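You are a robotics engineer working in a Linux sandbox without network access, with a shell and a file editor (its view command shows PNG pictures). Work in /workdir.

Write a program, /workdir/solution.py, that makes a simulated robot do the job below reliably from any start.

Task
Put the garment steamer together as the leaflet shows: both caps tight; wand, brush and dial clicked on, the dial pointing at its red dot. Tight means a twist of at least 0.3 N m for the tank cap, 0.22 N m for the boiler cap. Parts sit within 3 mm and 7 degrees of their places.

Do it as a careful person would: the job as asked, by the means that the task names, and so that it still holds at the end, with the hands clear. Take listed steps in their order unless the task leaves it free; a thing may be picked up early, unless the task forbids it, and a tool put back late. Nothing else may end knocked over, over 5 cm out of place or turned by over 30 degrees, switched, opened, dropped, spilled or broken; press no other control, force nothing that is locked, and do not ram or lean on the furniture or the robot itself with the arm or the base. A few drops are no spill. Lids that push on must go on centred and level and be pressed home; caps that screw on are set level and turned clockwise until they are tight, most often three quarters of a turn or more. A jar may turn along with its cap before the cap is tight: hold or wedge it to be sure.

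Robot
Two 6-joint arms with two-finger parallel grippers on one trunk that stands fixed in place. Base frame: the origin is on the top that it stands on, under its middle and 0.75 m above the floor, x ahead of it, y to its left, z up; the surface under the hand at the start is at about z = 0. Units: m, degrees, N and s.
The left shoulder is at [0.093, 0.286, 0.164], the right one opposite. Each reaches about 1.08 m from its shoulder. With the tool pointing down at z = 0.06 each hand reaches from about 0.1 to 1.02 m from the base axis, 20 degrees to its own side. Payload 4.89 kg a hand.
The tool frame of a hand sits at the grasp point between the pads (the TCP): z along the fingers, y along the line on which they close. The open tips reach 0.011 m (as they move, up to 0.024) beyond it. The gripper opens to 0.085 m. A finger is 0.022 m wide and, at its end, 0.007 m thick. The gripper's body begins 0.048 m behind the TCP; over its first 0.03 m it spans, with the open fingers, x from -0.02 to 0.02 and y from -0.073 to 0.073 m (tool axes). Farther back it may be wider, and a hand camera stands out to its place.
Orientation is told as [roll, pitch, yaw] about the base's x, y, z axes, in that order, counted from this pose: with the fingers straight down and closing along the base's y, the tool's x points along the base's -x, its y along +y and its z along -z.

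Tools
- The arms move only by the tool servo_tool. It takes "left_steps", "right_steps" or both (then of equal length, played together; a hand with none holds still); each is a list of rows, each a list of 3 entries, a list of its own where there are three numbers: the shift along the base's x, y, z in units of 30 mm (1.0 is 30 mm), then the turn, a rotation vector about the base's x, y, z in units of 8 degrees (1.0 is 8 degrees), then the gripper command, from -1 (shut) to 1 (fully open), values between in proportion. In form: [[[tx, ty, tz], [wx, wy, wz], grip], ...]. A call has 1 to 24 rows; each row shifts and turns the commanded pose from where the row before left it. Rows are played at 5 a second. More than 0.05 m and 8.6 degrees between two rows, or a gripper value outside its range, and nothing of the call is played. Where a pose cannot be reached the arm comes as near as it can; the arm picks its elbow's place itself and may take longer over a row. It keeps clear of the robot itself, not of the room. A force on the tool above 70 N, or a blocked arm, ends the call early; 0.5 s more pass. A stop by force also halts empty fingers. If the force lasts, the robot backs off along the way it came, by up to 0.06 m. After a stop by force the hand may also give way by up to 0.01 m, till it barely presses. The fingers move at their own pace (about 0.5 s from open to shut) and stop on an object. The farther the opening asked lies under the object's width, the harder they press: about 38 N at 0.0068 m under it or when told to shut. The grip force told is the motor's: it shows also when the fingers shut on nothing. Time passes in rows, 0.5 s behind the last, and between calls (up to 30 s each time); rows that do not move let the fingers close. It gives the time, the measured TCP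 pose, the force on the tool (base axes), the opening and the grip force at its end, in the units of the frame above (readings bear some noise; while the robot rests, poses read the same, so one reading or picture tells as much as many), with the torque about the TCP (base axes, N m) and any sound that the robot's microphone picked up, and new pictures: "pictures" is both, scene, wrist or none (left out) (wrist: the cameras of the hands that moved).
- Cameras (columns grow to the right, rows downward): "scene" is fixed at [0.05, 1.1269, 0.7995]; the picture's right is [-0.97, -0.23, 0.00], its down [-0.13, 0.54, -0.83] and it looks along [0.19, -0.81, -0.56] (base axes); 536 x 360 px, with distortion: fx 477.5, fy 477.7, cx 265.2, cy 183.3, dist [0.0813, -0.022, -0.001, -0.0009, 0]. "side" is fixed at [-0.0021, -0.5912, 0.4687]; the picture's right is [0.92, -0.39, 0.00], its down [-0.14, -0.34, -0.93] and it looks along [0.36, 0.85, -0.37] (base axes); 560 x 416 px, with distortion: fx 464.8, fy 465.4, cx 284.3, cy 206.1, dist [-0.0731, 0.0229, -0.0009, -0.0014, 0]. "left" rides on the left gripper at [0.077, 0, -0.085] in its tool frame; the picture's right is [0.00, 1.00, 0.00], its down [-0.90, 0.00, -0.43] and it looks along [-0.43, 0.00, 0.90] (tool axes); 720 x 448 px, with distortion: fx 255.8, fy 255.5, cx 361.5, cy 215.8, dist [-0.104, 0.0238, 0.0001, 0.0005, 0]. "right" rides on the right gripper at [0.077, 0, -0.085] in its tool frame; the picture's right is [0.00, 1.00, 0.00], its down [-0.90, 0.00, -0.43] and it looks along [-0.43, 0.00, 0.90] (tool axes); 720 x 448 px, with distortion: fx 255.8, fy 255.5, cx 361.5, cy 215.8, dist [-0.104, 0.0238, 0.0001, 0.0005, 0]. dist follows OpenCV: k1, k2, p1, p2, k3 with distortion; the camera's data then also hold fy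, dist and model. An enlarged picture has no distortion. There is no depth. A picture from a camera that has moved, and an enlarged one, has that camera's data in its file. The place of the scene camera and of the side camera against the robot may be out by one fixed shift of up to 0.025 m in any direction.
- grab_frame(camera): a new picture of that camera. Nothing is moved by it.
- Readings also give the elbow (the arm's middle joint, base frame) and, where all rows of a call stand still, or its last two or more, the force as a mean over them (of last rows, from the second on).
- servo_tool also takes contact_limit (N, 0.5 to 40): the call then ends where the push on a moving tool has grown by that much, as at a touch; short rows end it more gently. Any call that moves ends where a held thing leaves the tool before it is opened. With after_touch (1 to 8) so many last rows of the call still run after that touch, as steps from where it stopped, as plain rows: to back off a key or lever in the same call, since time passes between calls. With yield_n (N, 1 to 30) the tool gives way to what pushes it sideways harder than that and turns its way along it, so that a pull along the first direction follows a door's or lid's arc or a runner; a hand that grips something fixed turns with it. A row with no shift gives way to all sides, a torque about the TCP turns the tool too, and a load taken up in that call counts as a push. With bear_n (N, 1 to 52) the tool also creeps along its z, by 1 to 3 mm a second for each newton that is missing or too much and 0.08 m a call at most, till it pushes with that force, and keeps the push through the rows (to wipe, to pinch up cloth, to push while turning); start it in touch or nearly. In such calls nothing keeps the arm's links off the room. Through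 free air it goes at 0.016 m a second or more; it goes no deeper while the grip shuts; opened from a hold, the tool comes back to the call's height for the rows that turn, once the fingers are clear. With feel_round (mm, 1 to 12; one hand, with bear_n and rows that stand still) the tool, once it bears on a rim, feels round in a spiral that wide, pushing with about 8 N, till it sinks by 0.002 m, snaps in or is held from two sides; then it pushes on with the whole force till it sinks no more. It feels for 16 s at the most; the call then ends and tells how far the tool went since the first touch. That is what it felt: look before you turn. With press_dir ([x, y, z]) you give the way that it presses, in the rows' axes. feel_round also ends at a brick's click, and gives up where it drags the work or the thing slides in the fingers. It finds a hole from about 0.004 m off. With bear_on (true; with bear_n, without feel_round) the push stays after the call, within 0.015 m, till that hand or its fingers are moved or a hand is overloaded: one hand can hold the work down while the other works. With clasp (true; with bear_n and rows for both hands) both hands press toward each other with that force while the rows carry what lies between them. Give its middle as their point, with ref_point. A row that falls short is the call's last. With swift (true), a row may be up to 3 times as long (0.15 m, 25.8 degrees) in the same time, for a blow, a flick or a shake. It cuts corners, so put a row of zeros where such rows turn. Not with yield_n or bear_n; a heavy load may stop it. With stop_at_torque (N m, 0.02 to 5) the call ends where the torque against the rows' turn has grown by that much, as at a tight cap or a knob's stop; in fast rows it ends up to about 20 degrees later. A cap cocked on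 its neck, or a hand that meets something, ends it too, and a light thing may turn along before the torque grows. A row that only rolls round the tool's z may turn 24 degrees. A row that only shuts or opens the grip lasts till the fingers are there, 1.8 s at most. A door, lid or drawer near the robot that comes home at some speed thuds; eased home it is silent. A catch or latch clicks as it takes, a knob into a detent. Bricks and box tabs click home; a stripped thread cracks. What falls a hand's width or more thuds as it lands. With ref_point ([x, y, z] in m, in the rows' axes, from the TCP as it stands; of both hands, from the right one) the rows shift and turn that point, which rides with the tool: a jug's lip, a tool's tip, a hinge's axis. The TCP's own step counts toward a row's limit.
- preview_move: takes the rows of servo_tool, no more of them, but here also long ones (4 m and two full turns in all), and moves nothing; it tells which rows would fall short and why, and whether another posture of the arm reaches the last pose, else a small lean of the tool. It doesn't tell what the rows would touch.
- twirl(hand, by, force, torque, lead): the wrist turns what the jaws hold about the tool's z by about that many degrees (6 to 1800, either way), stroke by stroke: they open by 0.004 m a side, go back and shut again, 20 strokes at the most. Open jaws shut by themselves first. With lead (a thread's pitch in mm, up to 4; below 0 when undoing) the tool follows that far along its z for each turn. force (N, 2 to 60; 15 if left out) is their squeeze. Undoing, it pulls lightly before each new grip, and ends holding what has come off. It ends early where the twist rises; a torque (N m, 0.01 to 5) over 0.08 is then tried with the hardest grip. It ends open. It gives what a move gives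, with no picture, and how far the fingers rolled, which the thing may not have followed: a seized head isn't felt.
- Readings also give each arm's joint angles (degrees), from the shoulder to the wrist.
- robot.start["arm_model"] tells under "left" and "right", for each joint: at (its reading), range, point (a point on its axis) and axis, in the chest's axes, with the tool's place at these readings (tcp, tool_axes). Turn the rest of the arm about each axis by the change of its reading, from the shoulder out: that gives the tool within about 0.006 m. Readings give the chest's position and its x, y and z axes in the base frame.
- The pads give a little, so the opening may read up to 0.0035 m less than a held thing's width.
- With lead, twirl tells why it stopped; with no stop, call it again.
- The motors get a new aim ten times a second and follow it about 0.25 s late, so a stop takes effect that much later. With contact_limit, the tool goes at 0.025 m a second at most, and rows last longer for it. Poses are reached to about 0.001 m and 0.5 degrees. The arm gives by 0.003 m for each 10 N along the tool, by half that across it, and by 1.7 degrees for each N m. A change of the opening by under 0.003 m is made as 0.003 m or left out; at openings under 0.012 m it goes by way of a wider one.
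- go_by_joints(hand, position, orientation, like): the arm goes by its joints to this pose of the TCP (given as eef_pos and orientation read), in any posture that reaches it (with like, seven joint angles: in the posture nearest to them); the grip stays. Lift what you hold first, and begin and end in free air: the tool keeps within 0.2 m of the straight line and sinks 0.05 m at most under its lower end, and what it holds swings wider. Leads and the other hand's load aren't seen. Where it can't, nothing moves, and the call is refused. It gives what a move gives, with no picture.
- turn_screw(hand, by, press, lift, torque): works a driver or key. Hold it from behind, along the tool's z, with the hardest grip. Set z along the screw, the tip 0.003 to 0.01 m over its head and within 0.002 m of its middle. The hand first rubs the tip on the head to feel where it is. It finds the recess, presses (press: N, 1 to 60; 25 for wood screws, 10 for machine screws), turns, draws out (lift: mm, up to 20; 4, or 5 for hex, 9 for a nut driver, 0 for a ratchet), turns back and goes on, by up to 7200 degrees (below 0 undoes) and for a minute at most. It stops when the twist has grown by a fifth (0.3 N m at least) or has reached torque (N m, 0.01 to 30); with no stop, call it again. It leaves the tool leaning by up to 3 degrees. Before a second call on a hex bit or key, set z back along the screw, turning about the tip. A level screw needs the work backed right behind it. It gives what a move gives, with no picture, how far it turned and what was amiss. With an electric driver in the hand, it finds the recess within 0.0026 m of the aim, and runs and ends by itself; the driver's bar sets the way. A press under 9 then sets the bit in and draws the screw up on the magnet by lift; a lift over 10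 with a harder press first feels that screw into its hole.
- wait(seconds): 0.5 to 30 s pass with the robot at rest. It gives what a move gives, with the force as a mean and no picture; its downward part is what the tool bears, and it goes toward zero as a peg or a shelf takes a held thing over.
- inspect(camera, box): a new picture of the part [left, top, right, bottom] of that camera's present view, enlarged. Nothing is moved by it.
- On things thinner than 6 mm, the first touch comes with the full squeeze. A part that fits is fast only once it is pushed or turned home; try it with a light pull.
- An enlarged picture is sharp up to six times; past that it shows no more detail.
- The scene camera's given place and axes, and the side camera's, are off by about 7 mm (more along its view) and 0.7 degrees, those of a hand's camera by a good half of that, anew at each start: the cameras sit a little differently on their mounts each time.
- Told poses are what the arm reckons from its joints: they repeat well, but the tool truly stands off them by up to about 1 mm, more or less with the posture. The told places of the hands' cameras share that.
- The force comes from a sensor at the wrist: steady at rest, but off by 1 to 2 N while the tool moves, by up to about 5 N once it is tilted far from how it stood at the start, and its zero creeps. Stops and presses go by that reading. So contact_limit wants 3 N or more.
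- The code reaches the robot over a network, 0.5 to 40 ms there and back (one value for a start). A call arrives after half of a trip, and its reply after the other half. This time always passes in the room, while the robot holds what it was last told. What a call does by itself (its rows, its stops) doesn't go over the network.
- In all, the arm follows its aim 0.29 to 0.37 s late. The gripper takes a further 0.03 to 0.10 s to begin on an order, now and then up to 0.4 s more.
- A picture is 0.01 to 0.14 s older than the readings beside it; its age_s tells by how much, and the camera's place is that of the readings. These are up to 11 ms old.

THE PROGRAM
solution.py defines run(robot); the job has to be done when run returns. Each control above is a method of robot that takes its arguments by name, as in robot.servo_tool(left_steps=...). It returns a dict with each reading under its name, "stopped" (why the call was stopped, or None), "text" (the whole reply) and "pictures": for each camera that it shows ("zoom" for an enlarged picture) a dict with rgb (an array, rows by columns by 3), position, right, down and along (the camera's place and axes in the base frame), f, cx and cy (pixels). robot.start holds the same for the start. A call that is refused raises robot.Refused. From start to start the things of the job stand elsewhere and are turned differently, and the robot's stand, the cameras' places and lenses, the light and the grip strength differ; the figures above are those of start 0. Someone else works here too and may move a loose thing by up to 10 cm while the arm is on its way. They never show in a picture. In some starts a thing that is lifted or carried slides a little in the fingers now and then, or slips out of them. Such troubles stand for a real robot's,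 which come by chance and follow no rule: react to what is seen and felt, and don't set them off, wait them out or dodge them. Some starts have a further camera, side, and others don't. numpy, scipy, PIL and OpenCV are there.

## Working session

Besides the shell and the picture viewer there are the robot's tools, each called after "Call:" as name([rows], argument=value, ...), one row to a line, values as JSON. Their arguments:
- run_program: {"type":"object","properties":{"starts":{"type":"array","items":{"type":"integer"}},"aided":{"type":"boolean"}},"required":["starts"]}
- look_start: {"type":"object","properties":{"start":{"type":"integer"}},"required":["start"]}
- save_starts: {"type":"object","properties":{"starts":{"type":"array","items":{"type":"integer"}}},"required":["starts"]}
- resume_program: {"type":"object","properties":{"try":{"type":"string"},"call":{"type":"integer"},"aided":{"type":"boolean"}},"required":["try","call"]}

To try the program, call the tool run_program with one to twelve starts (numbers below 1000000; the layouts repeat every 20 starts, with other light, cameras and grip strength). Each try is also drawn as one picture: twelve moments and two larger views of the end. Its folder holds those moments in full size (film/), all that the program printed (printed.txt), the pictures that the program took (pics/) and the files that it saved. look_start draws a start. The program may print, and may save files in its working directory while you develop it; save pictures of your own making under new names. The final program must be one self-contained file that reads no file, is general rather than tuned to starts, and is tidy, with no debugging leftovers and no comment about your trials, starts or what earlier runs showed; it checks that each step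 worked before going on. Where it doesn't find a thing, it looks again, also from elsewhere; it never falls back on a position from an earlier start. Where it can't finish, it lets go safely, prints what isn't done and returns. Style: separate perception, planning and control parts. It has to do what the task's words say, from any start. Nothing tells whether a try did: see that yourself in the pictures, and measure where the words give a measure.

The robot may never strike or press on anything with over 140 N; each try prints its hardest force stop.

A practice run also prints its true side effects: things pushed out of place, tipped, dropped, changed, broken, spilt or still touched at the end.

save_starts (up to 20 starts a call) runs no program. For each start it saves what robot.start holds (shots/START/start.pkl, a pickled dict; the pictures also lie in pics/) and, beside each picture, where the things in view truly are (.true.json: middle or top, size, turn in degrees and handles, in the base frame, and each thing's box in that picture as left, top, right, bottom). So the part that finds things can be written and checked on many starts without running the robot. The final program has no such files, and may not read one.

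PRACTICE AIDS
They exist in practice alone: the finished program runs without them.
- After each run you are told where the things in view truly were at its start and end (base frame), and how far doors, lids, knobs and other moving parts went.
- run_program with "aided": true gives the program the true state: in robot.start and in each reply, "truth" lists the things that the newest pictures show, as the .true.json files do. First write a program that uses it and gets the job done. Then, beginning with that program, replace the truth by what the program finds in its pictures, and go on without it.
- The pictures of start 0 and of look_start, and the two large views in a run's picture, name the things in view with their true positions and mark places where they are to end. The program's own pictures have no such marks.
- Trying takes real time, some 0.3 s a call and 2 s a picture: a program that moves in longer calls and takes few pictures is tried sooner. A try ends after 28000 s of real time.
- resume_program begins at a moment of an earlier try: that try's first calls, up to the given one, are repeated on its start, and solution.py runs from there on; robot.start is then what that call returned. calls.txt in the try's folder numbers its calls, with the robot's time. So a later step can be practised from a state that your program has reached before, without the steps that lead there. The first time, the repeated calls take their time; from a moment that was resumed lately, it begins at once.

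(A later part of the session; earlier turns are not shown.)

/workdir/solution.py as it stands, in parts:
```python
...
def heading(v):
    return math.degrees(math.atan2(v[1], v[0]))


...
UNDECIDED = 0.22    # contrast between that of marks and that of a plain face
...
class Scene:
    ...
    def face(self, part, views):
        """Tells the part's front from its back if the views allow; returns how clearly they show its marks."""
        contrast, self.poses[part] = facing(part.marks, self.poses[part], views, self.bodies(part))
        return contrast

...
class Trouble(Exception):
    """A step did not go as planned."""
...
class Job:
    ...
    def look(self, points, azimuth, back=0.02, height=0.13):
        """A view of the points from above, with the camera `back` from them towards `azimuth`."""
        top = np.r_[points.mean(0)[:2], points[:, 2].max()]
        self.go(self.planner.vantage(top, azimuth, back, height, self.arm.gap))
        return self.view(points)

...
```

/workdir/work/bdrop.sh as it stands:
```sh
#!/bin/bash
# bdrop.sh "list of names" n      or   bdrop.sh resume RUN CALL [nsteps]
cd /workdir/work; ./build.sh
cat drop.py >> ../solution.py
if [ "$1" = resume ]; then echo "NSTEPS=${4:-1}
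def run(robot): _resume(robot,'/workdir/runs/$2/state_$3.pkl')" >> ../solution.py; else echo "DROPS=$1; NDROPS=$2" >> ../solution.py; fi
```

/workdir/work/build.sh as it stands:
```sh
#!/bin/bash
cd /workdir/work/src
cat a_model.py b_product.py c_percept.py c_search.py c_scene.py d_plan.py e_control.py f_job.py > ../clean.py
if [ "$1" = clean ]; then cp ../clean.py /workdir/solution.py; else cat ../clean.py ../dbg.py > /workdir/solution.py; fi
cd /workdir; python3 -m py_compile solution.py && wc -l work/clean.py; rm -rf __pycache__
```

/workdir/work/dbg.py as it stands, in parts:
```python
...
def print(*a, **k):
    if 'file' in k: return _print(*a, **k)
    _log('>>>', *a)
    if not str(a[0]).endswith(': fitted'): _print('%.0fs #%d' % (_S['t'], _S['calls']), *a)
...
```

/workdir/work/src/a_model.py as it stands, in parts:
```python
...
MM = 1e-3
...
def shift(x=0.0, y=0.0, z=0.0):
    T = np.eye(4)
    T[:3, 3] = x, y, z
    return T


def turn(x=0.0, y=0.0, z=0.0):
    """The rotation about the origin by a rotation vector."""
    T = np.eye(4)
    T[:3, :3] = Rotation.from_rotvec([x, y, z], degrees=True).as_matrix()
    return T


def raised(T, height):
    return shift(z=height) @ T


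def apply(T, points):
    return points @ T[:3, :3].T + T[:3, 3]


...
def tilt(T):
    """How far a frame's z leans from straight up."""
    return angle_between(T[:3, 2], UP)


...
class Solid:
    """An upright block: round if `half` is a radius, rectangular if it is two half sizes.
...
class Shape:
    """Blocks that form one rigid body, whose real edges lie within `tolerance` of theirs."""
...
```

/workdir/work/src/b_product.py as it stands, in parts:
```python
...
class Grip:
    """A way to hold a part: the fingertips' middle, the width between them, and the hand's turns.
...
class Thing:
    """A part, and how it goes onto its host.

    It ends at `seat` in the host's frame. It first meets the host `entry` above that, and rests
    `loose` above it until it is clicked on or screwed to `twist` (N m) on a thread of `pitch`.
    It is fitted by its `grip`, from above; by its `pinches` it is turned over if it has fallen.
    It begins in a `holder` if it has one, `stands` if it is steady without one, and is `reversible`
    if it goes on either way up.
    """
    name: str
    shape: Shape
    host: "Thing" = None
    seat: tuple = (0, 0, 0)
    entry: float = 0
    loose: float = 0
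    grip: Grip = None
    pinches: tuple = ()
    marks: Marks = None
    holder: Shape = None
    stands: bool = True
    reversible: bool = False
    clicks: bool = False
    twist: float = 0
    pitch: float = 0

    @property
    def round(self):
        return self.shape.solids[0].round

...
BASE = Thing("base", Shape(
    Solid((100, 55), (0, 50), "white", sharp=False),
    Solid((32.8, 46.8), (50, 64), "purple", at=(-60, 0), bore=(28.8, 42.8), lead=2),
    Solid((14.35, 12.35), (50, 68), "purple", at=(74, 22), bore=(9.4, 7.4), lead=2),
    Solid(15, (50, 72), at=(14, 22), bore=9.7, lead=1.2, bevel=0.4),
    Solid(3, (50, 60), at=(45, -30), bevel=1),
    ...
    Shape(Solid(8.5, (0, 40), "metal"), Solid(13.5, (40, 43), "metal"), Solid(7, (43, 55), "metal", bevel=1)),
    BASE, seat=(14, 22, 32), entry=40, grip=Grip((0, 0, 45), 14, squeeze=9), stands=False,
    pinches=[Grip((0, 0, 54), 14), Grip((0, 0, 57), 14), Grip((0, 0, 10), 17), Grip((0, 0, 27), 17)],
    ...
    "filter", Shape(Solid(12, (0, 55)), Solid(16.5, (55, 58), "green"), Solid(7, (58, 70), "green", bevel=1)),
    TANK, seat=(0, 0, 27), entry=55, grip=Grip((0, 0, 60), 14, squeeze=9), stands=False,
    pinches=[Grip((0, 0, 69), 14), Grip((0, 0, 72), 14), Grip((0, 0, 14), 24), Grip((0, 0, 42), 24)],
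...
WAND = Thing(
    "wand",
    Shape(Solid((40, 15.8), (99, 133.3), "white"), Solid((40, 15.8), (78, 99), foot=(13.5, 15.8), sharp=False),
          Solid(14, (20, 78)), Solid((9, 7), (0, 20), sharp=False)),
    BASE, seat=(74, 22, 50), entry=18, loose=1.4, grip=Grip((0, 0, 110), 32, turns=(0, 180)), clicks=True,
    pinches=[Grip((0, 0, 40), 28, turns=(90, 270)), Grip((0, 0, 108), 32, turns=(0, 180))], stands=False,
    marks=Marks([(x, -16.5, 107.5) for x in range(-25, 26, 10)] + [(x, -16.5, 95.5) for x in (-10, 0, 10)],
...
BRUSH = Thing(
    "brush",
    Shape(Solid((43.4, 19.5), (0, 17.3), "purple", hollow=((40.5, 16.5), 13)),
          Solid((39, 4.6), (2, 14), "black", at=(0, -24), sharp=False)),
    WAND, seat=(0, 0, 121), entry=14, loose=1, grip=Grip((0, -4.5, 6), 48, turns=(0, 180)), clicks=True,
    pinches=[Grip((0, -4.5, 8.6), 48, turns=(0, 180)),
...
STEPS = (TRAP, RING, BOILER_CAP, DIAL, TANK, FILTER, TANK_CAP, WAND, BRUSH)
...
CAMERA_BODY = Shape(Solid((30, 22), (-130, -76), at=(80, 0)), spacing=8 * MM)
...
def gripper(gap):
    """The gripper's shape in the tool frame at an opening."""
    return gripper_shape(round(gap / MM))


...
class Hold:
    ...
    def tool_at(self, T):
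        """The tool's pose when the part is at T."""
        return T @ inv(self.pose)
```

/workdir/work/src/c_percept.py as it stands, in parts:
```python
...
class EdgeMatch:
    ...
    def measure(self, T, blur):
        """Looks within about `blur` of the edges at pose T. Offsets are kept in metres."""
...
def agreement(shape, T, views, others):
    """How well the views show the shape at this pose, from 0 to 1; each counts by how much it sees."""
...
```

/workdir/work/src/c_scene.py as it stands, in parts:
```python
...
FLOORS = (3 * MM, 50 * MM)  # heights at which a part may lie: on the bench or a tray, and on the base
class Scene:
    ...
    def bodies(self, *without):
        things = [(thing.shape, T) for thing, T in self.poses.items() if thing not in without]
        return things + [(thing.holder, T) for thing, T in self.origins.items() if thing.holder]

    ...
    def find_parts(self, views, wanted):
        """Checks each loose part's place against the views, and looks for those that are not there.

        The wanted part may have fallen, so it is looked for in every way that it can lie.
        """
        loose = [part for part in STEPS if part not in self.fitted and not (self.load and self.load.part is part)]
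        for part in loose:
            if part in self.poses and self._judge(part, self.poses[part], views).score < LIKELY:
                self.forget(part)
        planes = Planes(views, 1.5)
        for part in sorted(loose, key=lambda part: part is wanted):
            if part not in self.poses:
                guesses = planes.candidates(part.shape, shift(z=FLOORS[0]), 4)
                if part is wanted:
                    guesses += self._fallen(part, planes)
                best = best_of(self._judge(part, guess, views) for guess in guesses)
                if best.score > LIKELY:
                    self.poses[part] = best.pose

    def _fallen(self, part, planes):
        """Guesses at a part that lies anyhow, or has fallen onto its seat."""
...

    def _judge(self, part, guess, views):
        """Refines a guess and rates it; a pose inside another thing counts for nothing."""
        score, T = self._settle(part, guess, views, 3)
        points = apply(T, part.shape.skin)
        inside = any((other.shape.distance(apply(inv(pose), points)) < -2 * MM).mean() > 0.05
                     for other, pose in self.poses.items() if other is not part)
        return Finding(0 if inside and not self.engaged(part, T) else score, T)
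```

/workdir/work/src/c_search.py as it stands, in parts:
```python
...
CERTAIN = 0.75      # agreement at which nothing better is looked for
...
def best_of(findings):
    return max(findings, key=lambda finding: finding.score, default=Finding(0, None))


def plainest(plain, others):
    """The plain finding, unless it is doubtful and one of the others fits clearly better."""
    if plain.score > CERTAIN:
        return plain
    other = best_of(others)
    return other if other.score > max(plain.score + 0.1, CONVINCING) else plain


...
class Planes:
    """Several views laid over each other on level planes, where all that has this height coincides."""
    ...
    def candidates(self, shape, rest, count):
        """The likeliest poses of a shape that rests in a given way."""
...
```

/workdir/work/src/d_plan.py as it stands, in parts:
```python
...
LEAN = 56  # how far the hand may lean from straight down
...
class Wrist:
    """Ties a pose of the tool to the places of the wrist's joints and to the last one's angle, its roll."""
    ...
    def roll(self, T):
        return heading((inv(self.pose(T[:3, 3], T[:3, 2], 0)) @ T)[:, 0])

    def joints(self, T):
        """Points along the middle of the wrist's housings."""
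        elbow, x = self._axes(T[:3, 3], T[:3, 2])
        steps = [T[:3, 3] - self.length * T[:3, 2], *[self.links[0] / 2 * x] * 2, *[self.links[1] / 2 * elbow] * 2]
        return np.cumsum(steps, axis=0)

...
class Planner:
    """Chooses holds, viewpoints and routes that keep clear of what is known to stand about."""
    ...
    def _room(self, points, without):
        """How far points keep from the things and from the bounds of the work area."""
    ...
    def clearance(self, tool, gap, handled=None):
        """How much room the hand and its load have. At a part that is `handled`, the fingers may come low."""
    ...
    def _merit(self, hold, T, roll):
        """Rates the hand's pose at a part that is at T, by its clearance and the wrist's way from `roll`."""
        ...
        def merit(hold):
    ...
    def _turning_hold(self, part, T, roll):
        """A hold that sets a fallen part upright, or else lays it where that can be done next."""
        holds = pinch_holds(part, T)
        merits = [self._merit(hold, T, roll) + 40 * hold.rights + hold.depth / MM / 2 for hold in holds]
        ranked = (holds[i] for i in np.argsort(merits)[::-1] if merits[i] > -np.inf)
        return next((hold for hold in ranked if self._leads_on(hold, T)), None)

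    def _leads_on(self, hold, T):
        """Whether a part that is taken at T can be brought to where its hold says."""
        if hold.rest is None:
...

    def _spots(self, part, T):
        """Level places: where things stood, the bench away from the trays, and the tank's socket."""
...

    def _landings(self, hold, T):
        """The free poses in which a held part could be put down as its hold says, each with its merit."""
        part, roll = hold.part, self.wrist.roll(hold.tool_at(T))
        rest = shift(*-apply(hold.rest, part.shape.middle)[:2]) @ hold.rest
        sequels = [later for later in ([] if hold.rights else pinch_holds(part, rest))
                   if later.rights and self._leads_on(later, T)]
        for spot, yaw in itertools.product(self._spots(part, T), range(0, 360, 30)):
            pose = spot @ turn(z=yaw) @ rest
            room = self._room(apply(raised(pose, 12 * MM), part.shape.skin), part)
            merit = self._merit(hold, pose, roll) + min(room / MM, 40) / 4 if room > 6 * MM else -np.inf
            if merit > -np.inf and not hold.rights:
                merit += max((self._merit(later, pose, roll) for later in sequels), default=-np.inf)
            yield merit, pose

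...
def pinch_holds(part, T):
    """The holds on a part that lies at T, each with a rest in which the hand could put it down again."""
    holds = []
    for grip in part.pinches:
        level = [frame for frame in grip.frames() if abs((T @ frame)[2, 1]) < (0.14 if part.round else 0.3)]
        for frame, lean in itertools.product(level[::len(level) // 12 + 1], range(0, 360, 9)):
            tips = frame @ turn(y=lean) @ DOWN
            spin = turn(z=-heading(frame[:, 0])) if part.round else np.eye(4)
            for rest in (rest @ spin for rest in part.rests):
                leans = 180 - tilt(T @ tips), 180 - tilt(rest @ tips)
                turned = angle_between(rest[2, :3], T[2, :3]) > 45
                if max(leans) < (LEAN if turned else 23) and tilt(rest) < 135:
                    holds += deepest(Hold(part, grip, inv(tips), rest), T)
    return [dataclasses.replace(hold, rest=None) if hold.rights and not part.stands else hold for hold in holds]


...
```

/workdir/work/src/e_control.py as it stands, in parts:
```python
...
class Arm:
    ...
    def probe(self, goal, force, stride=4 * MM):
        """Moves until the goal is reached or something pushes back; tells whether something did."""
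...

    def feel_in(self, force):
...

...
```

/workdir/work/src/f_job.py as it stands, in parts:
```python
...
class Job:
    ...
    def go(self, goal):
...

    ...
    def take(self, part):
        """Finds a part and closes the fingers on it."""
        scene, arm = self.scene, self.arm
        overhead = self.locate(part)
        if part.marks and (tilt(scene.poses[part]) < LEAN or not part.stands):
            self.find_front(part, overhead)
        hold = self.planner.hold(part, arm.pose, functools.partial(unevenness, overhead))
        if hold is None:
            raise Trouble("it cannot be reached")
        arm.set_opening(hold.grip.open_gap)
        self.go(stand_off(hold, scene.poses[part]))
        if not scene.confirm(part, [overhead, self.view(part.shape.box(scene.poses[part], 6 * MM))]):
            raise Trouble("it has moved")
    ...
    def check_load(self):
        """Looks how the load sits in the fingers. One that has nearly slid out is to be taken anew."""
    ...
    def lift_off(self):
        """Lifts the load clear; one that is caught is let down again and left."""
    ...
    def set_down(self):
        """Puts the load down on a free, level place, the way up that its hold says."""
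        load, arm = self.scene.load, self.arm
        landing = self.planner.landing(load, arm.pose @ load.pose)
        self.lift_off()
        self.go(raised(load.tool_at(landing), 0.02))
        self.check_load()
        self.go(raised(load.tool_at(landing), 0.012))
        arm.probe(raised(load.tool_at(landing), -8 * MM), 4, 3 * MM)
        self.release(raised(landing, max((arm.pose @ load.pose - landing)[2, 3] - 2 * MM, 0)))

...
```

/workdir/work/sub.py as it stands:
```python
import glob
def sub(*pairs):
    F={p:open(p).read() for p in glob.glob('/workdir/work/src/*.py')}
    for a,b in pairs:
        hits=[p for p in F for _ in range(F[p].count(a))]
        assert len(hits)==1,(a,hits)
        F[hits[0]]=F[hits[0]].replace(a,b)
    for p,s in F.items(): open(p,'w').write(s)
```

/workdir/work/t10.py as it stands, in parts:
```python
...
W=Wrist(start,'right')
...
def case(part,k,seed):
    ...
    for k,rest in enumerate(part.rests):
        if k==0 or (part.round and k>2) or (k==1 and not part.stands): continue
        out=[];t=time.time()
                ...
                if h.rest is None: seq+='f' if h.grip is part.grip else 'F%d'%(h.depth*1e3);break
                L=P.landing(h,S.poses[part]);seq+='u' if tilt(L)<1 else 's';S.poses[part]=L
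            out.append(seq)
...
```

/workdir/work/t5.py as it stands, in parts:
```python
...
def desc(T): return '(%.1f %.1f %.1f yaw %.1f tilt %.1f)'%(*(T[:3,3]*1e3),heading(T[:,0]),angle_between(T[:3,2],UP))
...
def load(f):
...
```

View /tmp/m.png

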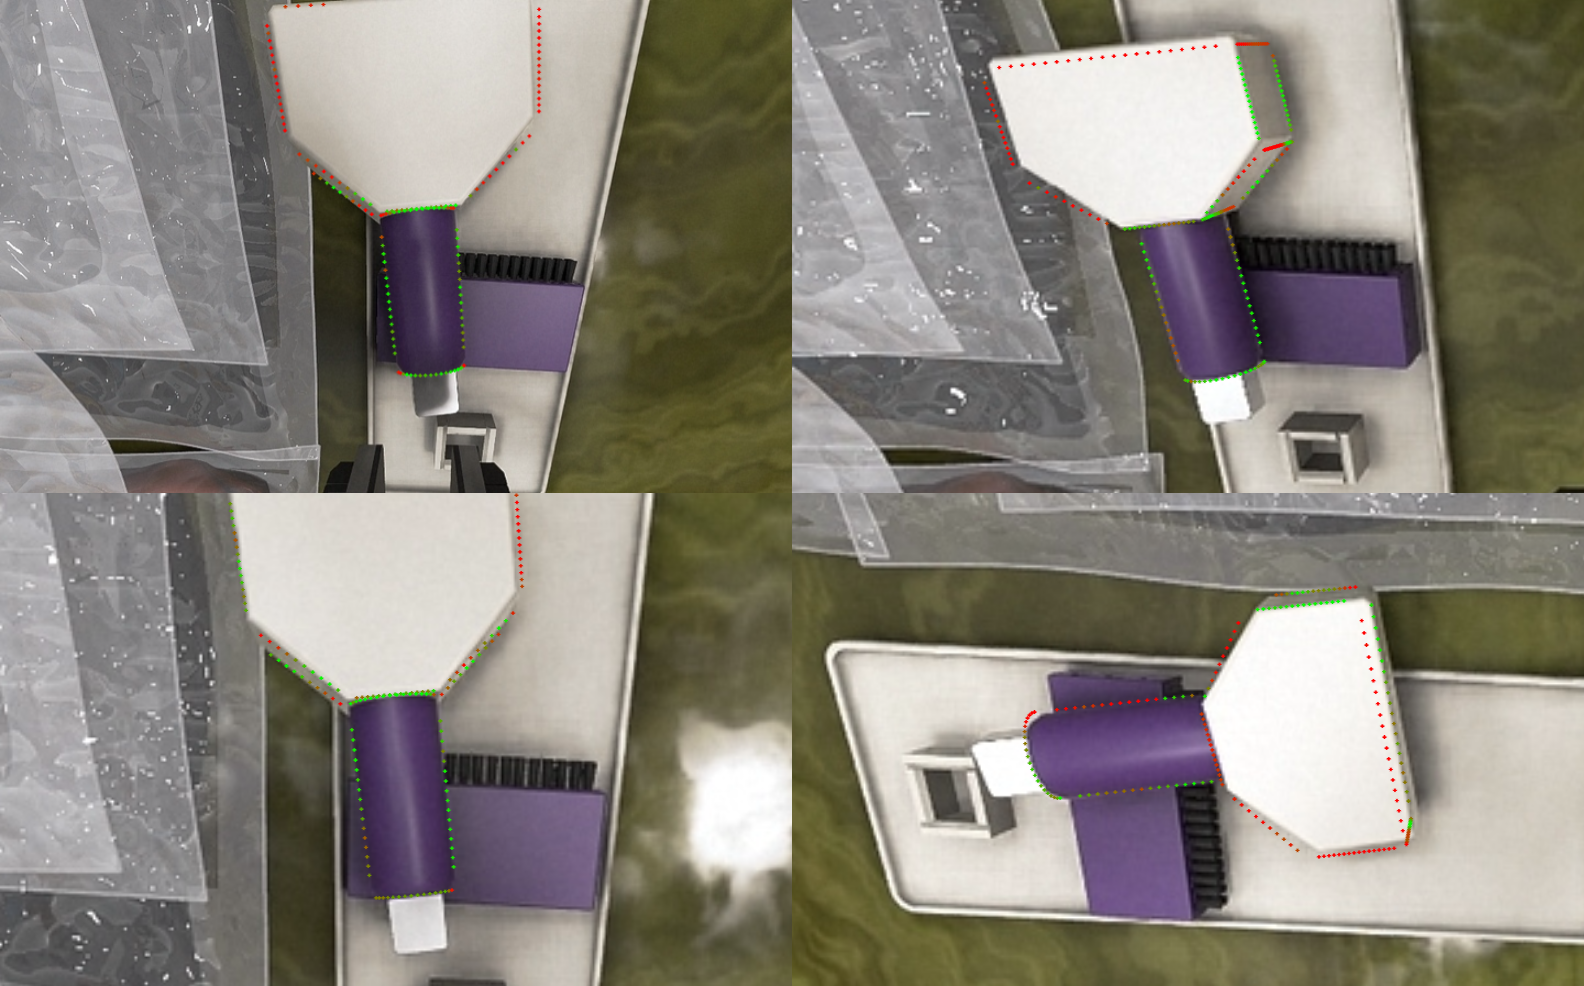

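```bash
cd /workdir; python3 - <<'EOF'
import json,glob
f=glob.glob('shots/3/pics/*right*.true.json')+glob.glob('shots/3/pics/*side*.true.json')+glob.glob('shots/3/pics/*scene*.true.json')
for g in f[:1]:
    d=json.load(open(g));d=d if isinstance(d,list) else d.get('things',d)
    for t in d:
        if 'wand' in t['name'] or 'brush' in t['name']: print(t)
EOF
ls -d runs/*_start* | cut -c6-8 | uniq -c | tr '\n' ' '; grep -l "DROPPED wand" runs/*/log.txt
```

```text
{'name': 'steam wand', 'centre': [0.433, -0.088, 0.072], 'size': [0.08, 0.032, 0.135], 'yaw': -94.0, 'tilt': 0, 'foot_top_z': [0.004, 0.139], 'box': [293, 18, 378, 69]}
{'name': 'fabric brush', 'centre': [0.364, -0.083, 0.013], 'size': [0.087, 0.048, 0.018], 'yaw': -94.0, 'tilt': 0, 'foot_top_z': [0.004, 0.022], 'box': [312, -21, 380, 26]}
      1 002       1 003       1 004       1 005       1 006       1 007       1 008       1 009       1 010       1 011       1 012       1 013       6 014       2 015       1 016       1 017       4 018       1 019       1 020      12 021       1 022       1 023       6 024       1 025      12 026       1 027       1 028       6 029       1 030       1 031       1 032       1 033      12 034       1 035       3 036       4 037      12 038 
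```

```bash
cd /workdir/work; cat > t28.py <<'EOF'
from t5 import *
import glob,re
S,V1=load('../runs/038_start125/c068.pkl');S,V=load('../runs/038_start125/survey064.pkl');LY=[V[i] for i in(3,5,6,8,9)]+V1;TL=pickle.load(open('/tmp/wand125.pkl','rb'));OL=S.bodies(WAND)
ST=[]
for d in sorted(glob.glob('../runs/038_start12[0-8]')):
    L=re.findall(r'confirm wand True \(([-\d.]+) ([-\d.]+) ([-\d.]+) yaw ([-\d.]+).*? o(\d+)',open(d+'/log.txt').read())
    m=L[1];S,V=load(d+'/c%03d.pkl'%int(m[4]));S0,V0=load(d+'/survey001.pkl')
    ST.append((shift(float(m[0])*MM,float(m[1])*MM,4*MM)@turn(z=float(m[3])),V,V0[-2:],S.bodies(WAND)))
def shape(p,tol=.35):
    return Shape(Solid((p['x'],p['y']),(p['sh'],p['top']),'white',bevel=p['bev']),Solid((p['x'],p['y']),(p['neck'],p['sh']),foot=(p['fx'],p['y'])),Solid((p['x']-1,p['y']+.8),(p['sh']-2,p['sh']+2),sharp=False),Solid(p['r'],(p['low'],p['neck']),'purple'),Solid((9,7),(0,p['low']),sharp=False),tolerance=tol*MM)
def cost(p,tol=.35,show=False):
    B=shape(p,tol);a=measure(B,TL,LY,OL,(2,2,2,3,3,3),1.4)
    r=[measure(B,T,V+V0,o,(2,2,0,0,0,2),1) for T,V,V0,o in ST[:5]]
    c=np.mean([agreement(B,f.pose,s[1],s[3]) for f,s in zip(r,ST)]);f=np.mean([agreement(B,f.pose,s[2],s[3]) for f,s in zip(r,ST)])
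    if show: print('lying %.2f close %.2f far %.2f'%(a.score,c,f))
    return a.score+c+f
if __name__=='__main__':
    p=dict(x=40,y=15.8,sh=99,top=133.3,bev=0,neck=78,fx=13.5,r=14,low=20)
    cost(p,show=True)
    for q in (dict(top=135,bev=1.6),dict(top=135,bev=1.6,y=16),dict(top=135,bev=0,x=39.2,y=15.2),dict(top=134.3,bev=0,x=39.4,y=15.4)): print(q,end=' ');cost({**p,**q},show=True)
    p.update(top=134.3,x=39.4,y=15.4);best=cost(p)
    for it in range(2):
        for k in ('fx','sh','x','y','top','neck','r','low'):
            for d in (.5,-.5):
                while (c:=cost({**p,k:p[k]+d}))>best+.002: best=c;p[k]+=d
        print(p);cost(p,show=True)
EOF
time python3 t28.py
```

```text
lying 0.50 close 0.67 far 0.50
{'top': 135, 'bev': 1.6} lying 0.51 close 0.53 far 0.41
{'top': 135, 'bev': 1.6, 'y': 16} lying 0.50 close 0.51 far 0.43
{'top': 135, 'bev': 0, 'x': 39.2, 'y': 15.2} lying 0.58 close 0.48 far 0.43
{'top': 134.3, 'bev': 0, 'x': 39.4, 'y': 15.4} lying 0.55 close 0.50 far 0.47
{'x': 39.9, 'y': 15.9, 'sh': 98.5, 'top': 133.3, 'bev': 0, 'neck': 77.0, 'fx': 13.5, 'r': 14, 'low': 19.0}
lying 0.54 close 0.62 far 0.54
{'x': 39.9, 'y': 15.9, 'sh': 100.0, 'top': 133.3, 'bev': 0, 'neck': 76.5, 'fx': 13.5, 'r': 14, 'low': 18.5}
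lying 0.59 close 0.62 far 0.53
real	1m40.176s
user	1m40.094s
sys	0m0.336s
```

```bash
cd /workdir/work; python3 - <<'EOF'
from sub import sub
sub(('''    Shape(Solid((40, 15.8), (99, 133.3), "white"), Solid((40, 15.8), (78, 99), foot=(13.5, 15.8), sharp=False),
          Solid(14, (20, 78)), Solid((9, 7), (0, 20), sharp=False)),
''','''    Shape(Solid((40, 15.8), (99, 133.3), "white"), Solid((40, 15.8), (77, 99), foot=(13.5, 15.8)),
          Solid((39, 16.6), (97, 101), sharp=False),  # covers the seam between these two, which are flush
          Solid(14, (19, 77), "purple"), Solid((9, 7), (0, 19), sharp=False), tolerance=0.7 * MM),
'''))
EOF
./build.sh; cat > t29.py <<'EOF'
from t5 import *
import glob,re
for f in ['../runs/038_start125/survey06%d.pkl'%i for i in(1,2,3,5)]+sorted(glob.glob('../runs/038_*/survey001.pkl'))+sorted(glob.glob('../runs/034_*/survey001.pkl'))[:6]:
    S,V=load(f);t=time.time()
    if '001' in f: S.find_parts(V,BASE)
    else: S.poses.pop(WAND,None)
    T0=S.poses.pop(WAND,None);P=Planes(V,1.5)
    G=P.candidates(WAND.shape,shift(z=FLOORS[0]),4)+(S._fallen(WAND,P) if '001' not in f or f[-16:-14] in('20','23') else [])
    R=sorted((S._judge(WAND,g,V) for g in G),key=lambda r:-r.score);c=apply(R[0].pose,WAND.shape.middle)
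    other=[r for r in R if np.linalg.norm(apply(r.pose,WAND.shape.middle)-c)>.02]
    print(f[12:],'%.2f'%R[0].score,desc(R[0].pose),'other %.2f'%(other[0].score if other else 0),len(G),'%.0fs'%(time.time()-t),flush=True)
EOF
python3 t29.py
```

```text
1690 work/clean.py
start125/survey061.pkl 0.37 (401.4 -115.8 25.3 yaw 93.3 tilt 88.0) other 0.29 95 62s
start125/survey062.pkl 0.54 (402.4 -113.9 41.7 yaw -85.7 tilt 97.1) other 0.28 95 114s
start125/survey063.pkl 0.38 (401.4 -116.1 25.4 yaw 93.2 tilt 88.0) other 0.32 95 60s
start125/survey065.pkl 0.48 (401.7 -114.9 31.9 yaw -86.0 tilt 91.9) other 0.32 95 63s
start119/survey001.pkl 0.57 (430.0 -73.4 4.2 yaw 93.2 tilt 0.0) other 0.24 4 16s
start120/survey001.pkl 0.52 (427.8 -69.8 3.7 yaw 89.9 tilt 0.0) other 0.31 95 85s
start121/survey001.pkl 0.50 (430.2 -91.5 3.7 yaw -90.7 tilt 0.0) other 0.23 4 16s
start122/survey001.pkl 0.59 (425.6 -99.8 4.0 yaw -89.5 tilt 0.0) other 0.23 4 16s
start123/survey001.pkl 0.54 (431.8 -88.5 4.7 yaw -93.3 tilt 0.0) other 0.34 95 81s
start124/survey001.pkl 0.57 (432.6 -81.3 3.4 yaw -88.8 tilt 0.0) other 0.25 4 16s
start125/survey001.pkl 0.58 (435.1 -97.3 3.8 yaw -91.7 tilt 0.0) other 0.28 4 15s
start126/survey001.pkl 0.63 (425.9 -100.8 4.1 yaw -89.5 tilt 0.0) other 0.27 4 16s
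start127/survey001.pkl 0.60 (431.3 -128.7 4.1 yaw -89.5 tilt 0.0) other 0.39 4 15s
Still running in the background as job /tmp/bash_jobs.1000/abbb4c6b5239 (pid 9834).
```

```bash
tail -9 /tmp/bash_jobs.1000/abbb4c6b5239/stdout; cd /workdir/work; cat > t30.py <<'EOF'
from t5 import *
start=pickle.load(open('/workdir/shots/5/start.pkl','rb'));W=Wrist(start,'right')
S,V=load('../runs/038_start125/c068.pkl');S0,_=load('../runs/038_start125/c059.pkl')
import re
txt=open('../runs/038_start125/log.txt').read()
for p in STEPS[:8]:
    m=re.search(r'confirm %s True \(([-\d.]+) ([-\d.]+) ([-\d.]+) yaw ([-\d.]+)'%p.name,txt);S.origins[p]=shift(*[float(m[i])*MM for i in(1,2,3)])@turn(z=float(m[4]))
T=S.poses[WAND]=pickle.load(open('/tmp/wand125.pkl','rb'));P=Planner(S,W)
if __name__=='__main__':
    print(desc(S.poses[BASE]),desc(S.poses[BRUSH]))
    H=pinch_holds(WAND,T)
    for h in H:
        tool=h.tool_at(T);m=P._merit(h,T,0)
        print('z%d'%h.grip.tips[2],'lean %2.0f'%(180-tilt(tool)),'roll %4.0f'%W.roll(tool),'rest',None if h.rest is None else h.rest[2,:3].round(1),'depth %.0f'%(h.depth*1e3),'clr %.1f'%(P.clearance(tool,h.grip.open_gap,WAND)*1e3),'x %.0f'%(W.joints(tool)[:,0].min()*1e3),'merit %.1f'%m,m>-np.inf and P._leads_on(h,T))
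EOF
python3 t30.py
```

```text
start128/survey001.pkl 0.59 (430.3 -91.8 2.7 yaw 90.4 tilt 0.0) other 0.29 4 17s
start129/survey001.pkl 0.54 (433.6 -95.9 4.2 yaw -90.2 tilt 0.0) other 0.37 4 16s
start130/survey001.pkl 0.60 (424.6 -101.5 3.5 yaw 90.5 tilt 0.0) other 0.27 4 16s
start107/survey001.pkl 0.61 (431.8 -129.3 3.9 yaw -89.9 tilt 0.0) other 0.21 4 16s
start108/survey001.pkl 0.57 (428.6 -92.0 3.6 yaw -89.8 tilt 0.0) other 0.39 4 16s
start109/survey001.pkl 0.62 (433.3 -96.0 3.2 yaw -91.2 tilt 0.0) other 0.37 4 17s
start110/survey001.pkl 0.56 (425.6 -99.2 3.8 yaw -89.2 tilt 0.0) other 0.28 4 17s
start111/survey001.pkl 0.64 (431.7 -189.0 3.8 yaw -89.9 tilt 0.0) other 0.25 4 15s
start112/survey001.pkl 0.59 (424.8 -100.1 3.9 yaw -89.4 tilt 0.0) other 0.20 4 16s
(241.2 123.9 0.1 yaw 177.7 tilt 0.0) (370.8 -94.5 3.8 yaw -92.4 tilt 0.0)
z40 lean 42 roll   28 rest None depth 38 clr -2.0 x 131 merit -inf False
z40 lean 16 roll   28 rest [-0.  1.  0.] depth 28 clr -0.1 x 215 merit -inf False
z40 lean  9 roll   27 rest [-0.  1.  0.] depth 26 clr 1.3 x 250 merit -inf False
z40 lean  7 roll   25 rest [-0.  1.  0.] depth 26 clr 3.9 x 288 merit 3.2 False
z40 lean 14 roll   24 rest [-0.  1.  0.] depth 29 clr 2.3 x 328 merit 1.7 False
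z40 lean 14 roll -156 rest [-0.  1.  0.] depth 29 clr 2.3 x 328 merit -1.6 False
z40 lean  7 roll -155 rest [-0.  1.  0.] depth 26 clr 3.9 x 288 merit -0.0 False
z40 lean  9 roll -153 rest [-0.  1.  0.] depth 26 clr 1.3 x 250 merit -inf False
z40 lean 16 roll -152 rest [-0.  1.  0.] depth 28 clr -0.1 x 215 merit -inf False
z40 lean 42 roll -152 rest None depth 38 clr -2.0 x 131 merit -inf False
```

```bash
cd /workdir/work; cat > t31.py <<'EOF'
from t30 import *
h=[h for h in pinch_holds(WAND,T) if P._merit(h,T,0)>3][0]
rest = shift(*-apply(h.rest, WAND.shape.middle)[:2]) @ h.rest
for later in pinch_holds(WAND,rest):
    if later.rights:
        seat=S.seat(WAND);tool=later.tool_at(seat)
        print('lean %.0f'%(180-tilt(later.tool_at(rest))),'seat lean %.0f roll %.0f clr %.1f x %.0f'%(180-tilt(tool),W.roll(tool),P.clearance(tool,later.grip.open_gap,WAND)*1e3,W.joints(tool)[:,0].min()*1e3),P._merit(later,seat,0),'depth',later.depth)
for spot in P._spots(WAND,T):
    o=[]
    for yaw in range(0,360,30):
        pose=spot@turn(z=yaw)@rest
        room=P._room(apply(raised(pose,12*MM),WAND.shape.skin),WAND)
        seq=max(P._merit(l,pose,0) for l in pinch_holds(WAND,rest) if l.rights) if room>.006 else -np.inf
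        o.append('r' if room<=.006 else 'm' if P._merit(h,pose,0)==-np.inf else 's' if seq==-np.inf else 'O')
    print((spot[:3,3]*1e3).round(),''.join(o))
EOF
python3 t31.py; python3 t10.py wand
```

```text
lean 34 seat lean 54 roll 155 clr 4.8 x 113 -inf depth 0.034224312871076065
lean 34 seat lean 54 roll -25 clr 4.8 x 113 -inf depth 0.034224312871076065
[226. -88.   3.] mmmmssssssmm
[298. -75.   4.] rrrOrrrrmrrr
[211. 282.   3.] rrrrrsmrrmmm
[415. 300.   3.] ssmOrrrmmsss
[285. 280.   4.] rrrrrrrrrmrr
[200.   0.   0.] mrrrrrsmmrmm
[200. 100.   0.] rrrrrrrrrrrr
[200. 190.   0.] rrrrrrrrrrrr
[330. 100.   0.] rrrrrrrrrrrr
[330. 190.   0.] rrrrrrrrrrrr
[450.   0.   0.] smsOmmmmrOrs
[450. 100.   0.] ssssmmmmmOss
[450. 190.   0.] ssssmmmmmOss
wand 2 up [-0.96  0.    0.29] ['sF46', 'F52', 'sF59', 'F59', 'sF58', 'sF58', 'F59', 'X'] 12s
wand 3 up [-0.    1.    0.03] ['sF34', 'X', 'X', 'X', 'X', 'X', 'X', 'X'] 28s
wand 4 up [0.96 0.   0.29] ['sF42', 'sF52', 'sF59', 'F59', 'X', 'X', 'X', 'X'] 30s
wand 5 up [ 0.   -1.    0.03] ['sF34', 'sF34', 'X', 'X', 'sF34', 'sF34', 'F34', 'X'] 14s
```

```bash
cd /workdir/work; python3 - <<'EOF'
from sub import sub
sub(
('''    return [dataclasses.replace(hold, rest=None) if hold.rights and not part.stands else hold for hold in holds]
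''','''    return holds + [dataclasses.replace(hold, rest=None) for hold in holds if hold.rights and part.holder]
'''),
('''    """The holds on a part that lies at T, each with a rest in which the hand could put it down again."""''',
 '''    """The holds on a part that lies at T, each with a rest in which the hand could put it down again.

    A slender part, which needs a holder to stand, may also be fitted straight from such a hold.
    """'''),
('''        merits = [self._merit(hold, T, roll) + 40 * hold.rights + hold.depth / MM / 2 for hold in holds]
''','''        merits = [self._merit(hold, T, roll) + 40 * hold.rights + 20 * (hold.rest is None) + hold.depth / MM / 2
                  for hold in holds]
'''),
('''        rest = shift(*-apply(hold.rest, part.shape.middle)[:2]) @ hold.rest
        sequels''','''        if hold.rights and part.holder and part in self.scene.origins:
            for yaw in range(0, 360, 30 if part.round else 180):
                pose = self.scene.origins[part] @ turn(z=yaw)
                yield self._merit(hold, pose, roll) + 40, pose
        rest = shift(*-apply(hold.rest, part.shape.middle)[:2]) @ hold.rest
        sequels'''),
('''        """The free poses in which a held part could be put down as its hold says, each with its merit."""''',
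 '''        """The poses in which a held part could be put down as its hold says, each with its merit."""'''),
('''        """Puts the load down on a free, level place, the way up that its hold says."""
        load, arm = self.scene.load, self.arm
        landing = self.planner.landing(load, arm.pose @ load.pose)
        self.lift_off()
        self.go(raised(load.tool_at(landing), 0.02))
        self.check_load()
        self.go(raised(load.tool_at(landing), 0.012))
        arm.probe(raised(load.tool_at(landing), -8 * MM), 4, 3 * MM)
''','''        """Puts the load into its holder or down on a free, level place, the way up that its hold says."""
        load, arm = self.scene.load, self.arm
        landing = self.planner.landing(load, arm.pose @ load.pose)
        at_origin = np.allclose(landing[:, 3], self.scene.origins[load.part][:, 3])
        rim = load.part.holder.high[2] if load.part.holder and at_origin else 0
        self.lift_off()
        self.go(raised(load.tool_at(landing), rim + 0.02))
        self.check_load()
        self.go(raised(load.tool_at(landing), rim + 0.012))
        arm.probe(raised(load.tool_at(landing), -8 * MM), 4, 3 * MM)
        if 0 < rim < 2 * (arm.pose @ load.pose - landing)[2, 3]:
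            arm.feel_in(8)
'''),
('''    It begins in a `holder` if it has one, `stands` if it is steady without one, and is `reversible`
    if it goes on either way up.
''','''    It begins in a `holder` if it has one, and is `reversible` if it goes on either way up.
'''),
('''    stands: bool = True
''',''),
('grip=Grip((0, 0, 45), 14, squeeze=9), stands=False,','grip=Grip((0, 0, 45), 14, squeeze=9),'),
('grip=Grip((0, 0, 60), 14, squeeze=9), stands=False,','grip=Grip((0, 0, 60), 14, squeeze=9),'),
('Grip((0, 0, 108), 32, turns=(0, 180))], stands=False,','Grip((0, 0, 108), 32, turns=(0, 180))],'),
('< LEAN or not part.stands)','< LEAN or part.holder)'),
('''                best = best_of(self._judge(part, guess, views) for guess in guesses)
''','''                findings = sorted((self._judge(part, guess, views) for guess in guesses), key=lambda f: -f.score)
                best = best_of(findings)
                if part is wanted and best.score < CERTAIN:
                    best = plainest(best, (self._judge(part, self._propped(part, T, views), views)
                                           for _, T in findings[:4]))
'''),
('''    def _judge(self, part, guess, views):''','''    def _propped(self, part, guess, views):
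        """The guess refined for a part that may lie higher and askew, on top of another."""
        fitting = functools.partial(measure, part.shape, views=views, others=self.bodies(part), widest=4)
        return best_of(fitting(raised(guess, height), spread=(4, 4, 6, 8, 8, 5)) for height in (0, 8 * MM)).pose

    def _judge(self, part, guess, views):'''),
)
EOF
./build.sh; sed -i 's/(k==1 and not part.stands)/(k==1 and part.holder)/' t10.py; sed -i "s/seq+='u' if tilt(L)<1 else 's'/seq+='s' if tilt(L)>1 else 'H' if part.holder and np.allclose(L[:,3],S.origins[part][:,3]) else 'u'/" t10.py; (python3 t10.py wand "limescale trap" filter > /tmp/a.txt 2>&1 &) ; python3 - <<'EOF'
import sys;sys.argv=['x']
from t5 import *
for i in (1,):
    S,V=load('../runs/038_start125/survey06%d.pkl'%i);t=time.time();S.find_parts(V,WAND);T=S.poses.get(WAND);print(T is not None and (desc(T),S._judge(WAND,T,V).score),time.time()-t)
EOF
sleep 120; cat /tmp/a.txt
```

```text
1709 work/clean.py
('(402.3 -115.1 40.9 yaw 93.5 tilt 95.9)', np.float64(0.5666213496721857)) 69.68977236747742
limescale trap 2 up [-0.99  0.    0.12] ['uf', 'F11', 'sF11', 'sF11', 'uf', 'suf', 'uf', 'X'] 43s
filter 2 up [-1.    0.    0.09] ['sF11', 'F11', 'suf', 'sF11', 'uf', 'suf', 'F11', 'X'] 62s
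wand 2 up [-0.96  0.    0.29] ['sHf', 'F52', 'sF59', 'F59', 'Hf', 'sF52', 'F59', 'X'] 22s
wand 3 up [-0.    1.    0.03] ['sF34', 'suF42', 'suf', 'uf', 'suf', 'suf', 'uf', 'suf'] 23s
wand 4 up [0.96 0.   0.29] ['sHf', 'Hf', 'sF59', 'F59', 'Hf', 'sHf', 'Hf', 'X'] 24s
```

```bash
cd /workdir/work; cat /tmp/a.txt | tail -1; cat > t32.py <<'EOF'
import sys;sys.argv=['x','none']
exec(open('t10.py').read())
S,P=case(WAND,3,3);T=S.poses[WAND]
for h in pinch_holds(WAND,T):
    if h.rights and h.rest is not None:
        for yaw in (0,180):
            L=S.origins[WAND]@turn(z=yaw);tool=h.tool_at(L);g=h.grip.open_gap
            pts=apply(tool,gripper(g).skin);cam=apply(tool,CAMERA_BODY.skin)
            print('lean %.0f roll %.0f clr %.1f'%(180-tilt(tool),W.roll(tool),P.clearance(tool,g,WAND)*1e3),'fingers %.1f cam %.1f joints %.1f'%(P._room(pts,WAND)*1e3,P._room(cam,WAND)*1e3,(P._room(W.joints(tool),None)-W.RADIUS)*1e3),tool[:3,2].round(1),pts[:,2].min().round(3),P._merit(h,L,0))
EOF
python3 t32.py; grep -h "DROPPED\|hold " ../runs/*/log.txt | cut -c1-150 | grep -i "trap\|filter" | head -20
```

```text
wand 5 up [ 0.   -1.    0.03] ['sF34', 'sF34', 'suf', 'uf', 'sF34', 'sF34', 'F34', 'suf'] 20s
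lean 54 roll 11 clr -145.7 fingers -71.3 cam 39.4 joints -145.7 [-0.8  0.  -0.6] 0.031 -inf
lean 54 roll -151 clr -21.4 fingers 9.8 cam 137.7 joints -21.4 [ 0.8 -0.  -0.6] 0.031 -inf
lean 54 roll -169 clr -145.7 fingers -71.3 cam -54.7 joints -145.7 [-0.8  0.  -0.6] 0.031 -inf
lean 54 roll 29 clr -21.4 fingers 9.8 cam 21.3 joints -21.4 [ 0.8 -0.  -0.6] 0.031 -inf
  70.1 #41 >>> DROPPED limescale trap (239.3 220.7 47.0 yaw -3.2 tilt 0.1)
  69.5 #41 >>> DROPPED limescale trap (190.1 231.4 87.5 yaw -3.2 tilt 0.0)
 392.5 #201 >>> DROPPED filter (334.4 284.8 92.1 yaw -1.1 tilt 0.1)
  69.0 #41 >>> DROPPED limescale trap (222.1 260.5 86.9 yaw -2.3 tilt 0.0)
 386.1 #203 >>> DROPPED filter (344.0 190.3 91.7 yaw -7.6 tilt 0.4)
 399.6 #217 hold filter (378.4 100.2 12.5 yaw 174.5 tilt 86.0) None 0s
 424.8 #220 hold filter (378.9 100.4 11.1 yaw 174.2 tilt 86.0) None 0s
 427.8 #221 hold filter (378.9 100.4 11.1 yaw 174.2 tilt 86.0) None 0s
 429.0 #223 hold filter (379.1 100.3 11.2 yaw 174.2 tilt 86.0) None 0s
 431.9 #224 hold filter (379.1 100.3 11.2 yaw 174.2 tilt 86.0) None 0s
 433.1 #226 hold filter (379.1 100.4 11.3 yaw 174.2 tilt 86.0) None 0s
 436.1 #227 hold filter (379.1 100.4 11.3 yaw 174.2 tilt 86.0) None 0s
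 437.3 #229 hold filter (379.0 100.4 11.3 yaw 174.3 tilt 86.0) None 0s
 440.3 #230 hold filter (379.0 100.4 11.3 yaw 174.3 tilt 86.0) None 0s
 441.5 #232 hold filter (378.9 100.6 11.0 yaw 174.3 tilt 86.0) None 0s
  84.3 #13 hold limescale trap (198.8 224.5 8.5 yaw -5.0 tilt 83.0) lean 2 rest 83 depth 26 2s
 110.1 #16 hold limescale trap (199.1 225.0 9.5 yaw -5.1 tilt 83.0) lean 16 rest 83 depth 26 2s
 138.0 #35 hold limescale trap (463.6 76.4 8.4 yaw -60.0 tilt 83.0) lean 29 rest None depth 14 1s
 145.6 #38 hold limescale trap (463.6 76.8 7.4 yaw -59.3 tilt 83.0) lean 29 rest None depth 14 1s
  84.2 #13 hold limescale trap (198.9 224.4 9.0 yaw 174.6 tilt 83.0) lean 2 rest 83 depth 26 2s
```

```bash
cd /workdir/work; ./bdrop.sh "['wand']" 1; cat >> ../solution.py <<'EOF'
def find_front(self, part, overhead):
    views, sides = [overhead], [self.scene.poses[part] @ turn(z=angle) for angle in (0, 180)]
    for T in sorted(sides, key=lambda T: -T[0, :3] @ part.marks.normal):
        if self.scene.face(part, views) > UNDECIDED: return
        spots = apply(T, np.array(part.marks.spots) * MM)
        views.append(self.look(np.r_[spots - 0.02, spots + 0.02], heading(T[:3, :3] @ part.marks.normal), 0.11, 0.11))
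    if not self.scene.face(part, views): raise Trouble("its front cannot be told from its back")
Job.find_front = find_front
EOF
tail -14 ../solution.py | head -5
```

```text
1709 work/clean.py
    try:
        for part in STEPS[len(s.fitted):][:NSTEPS]: job.persist(job.install, part); _print(part.name, 'fitted')
    except Trouble as t: print('Stopped', t)
    except Exception: _log(_tb.format_exc()); raise
    job.withdraw()
```

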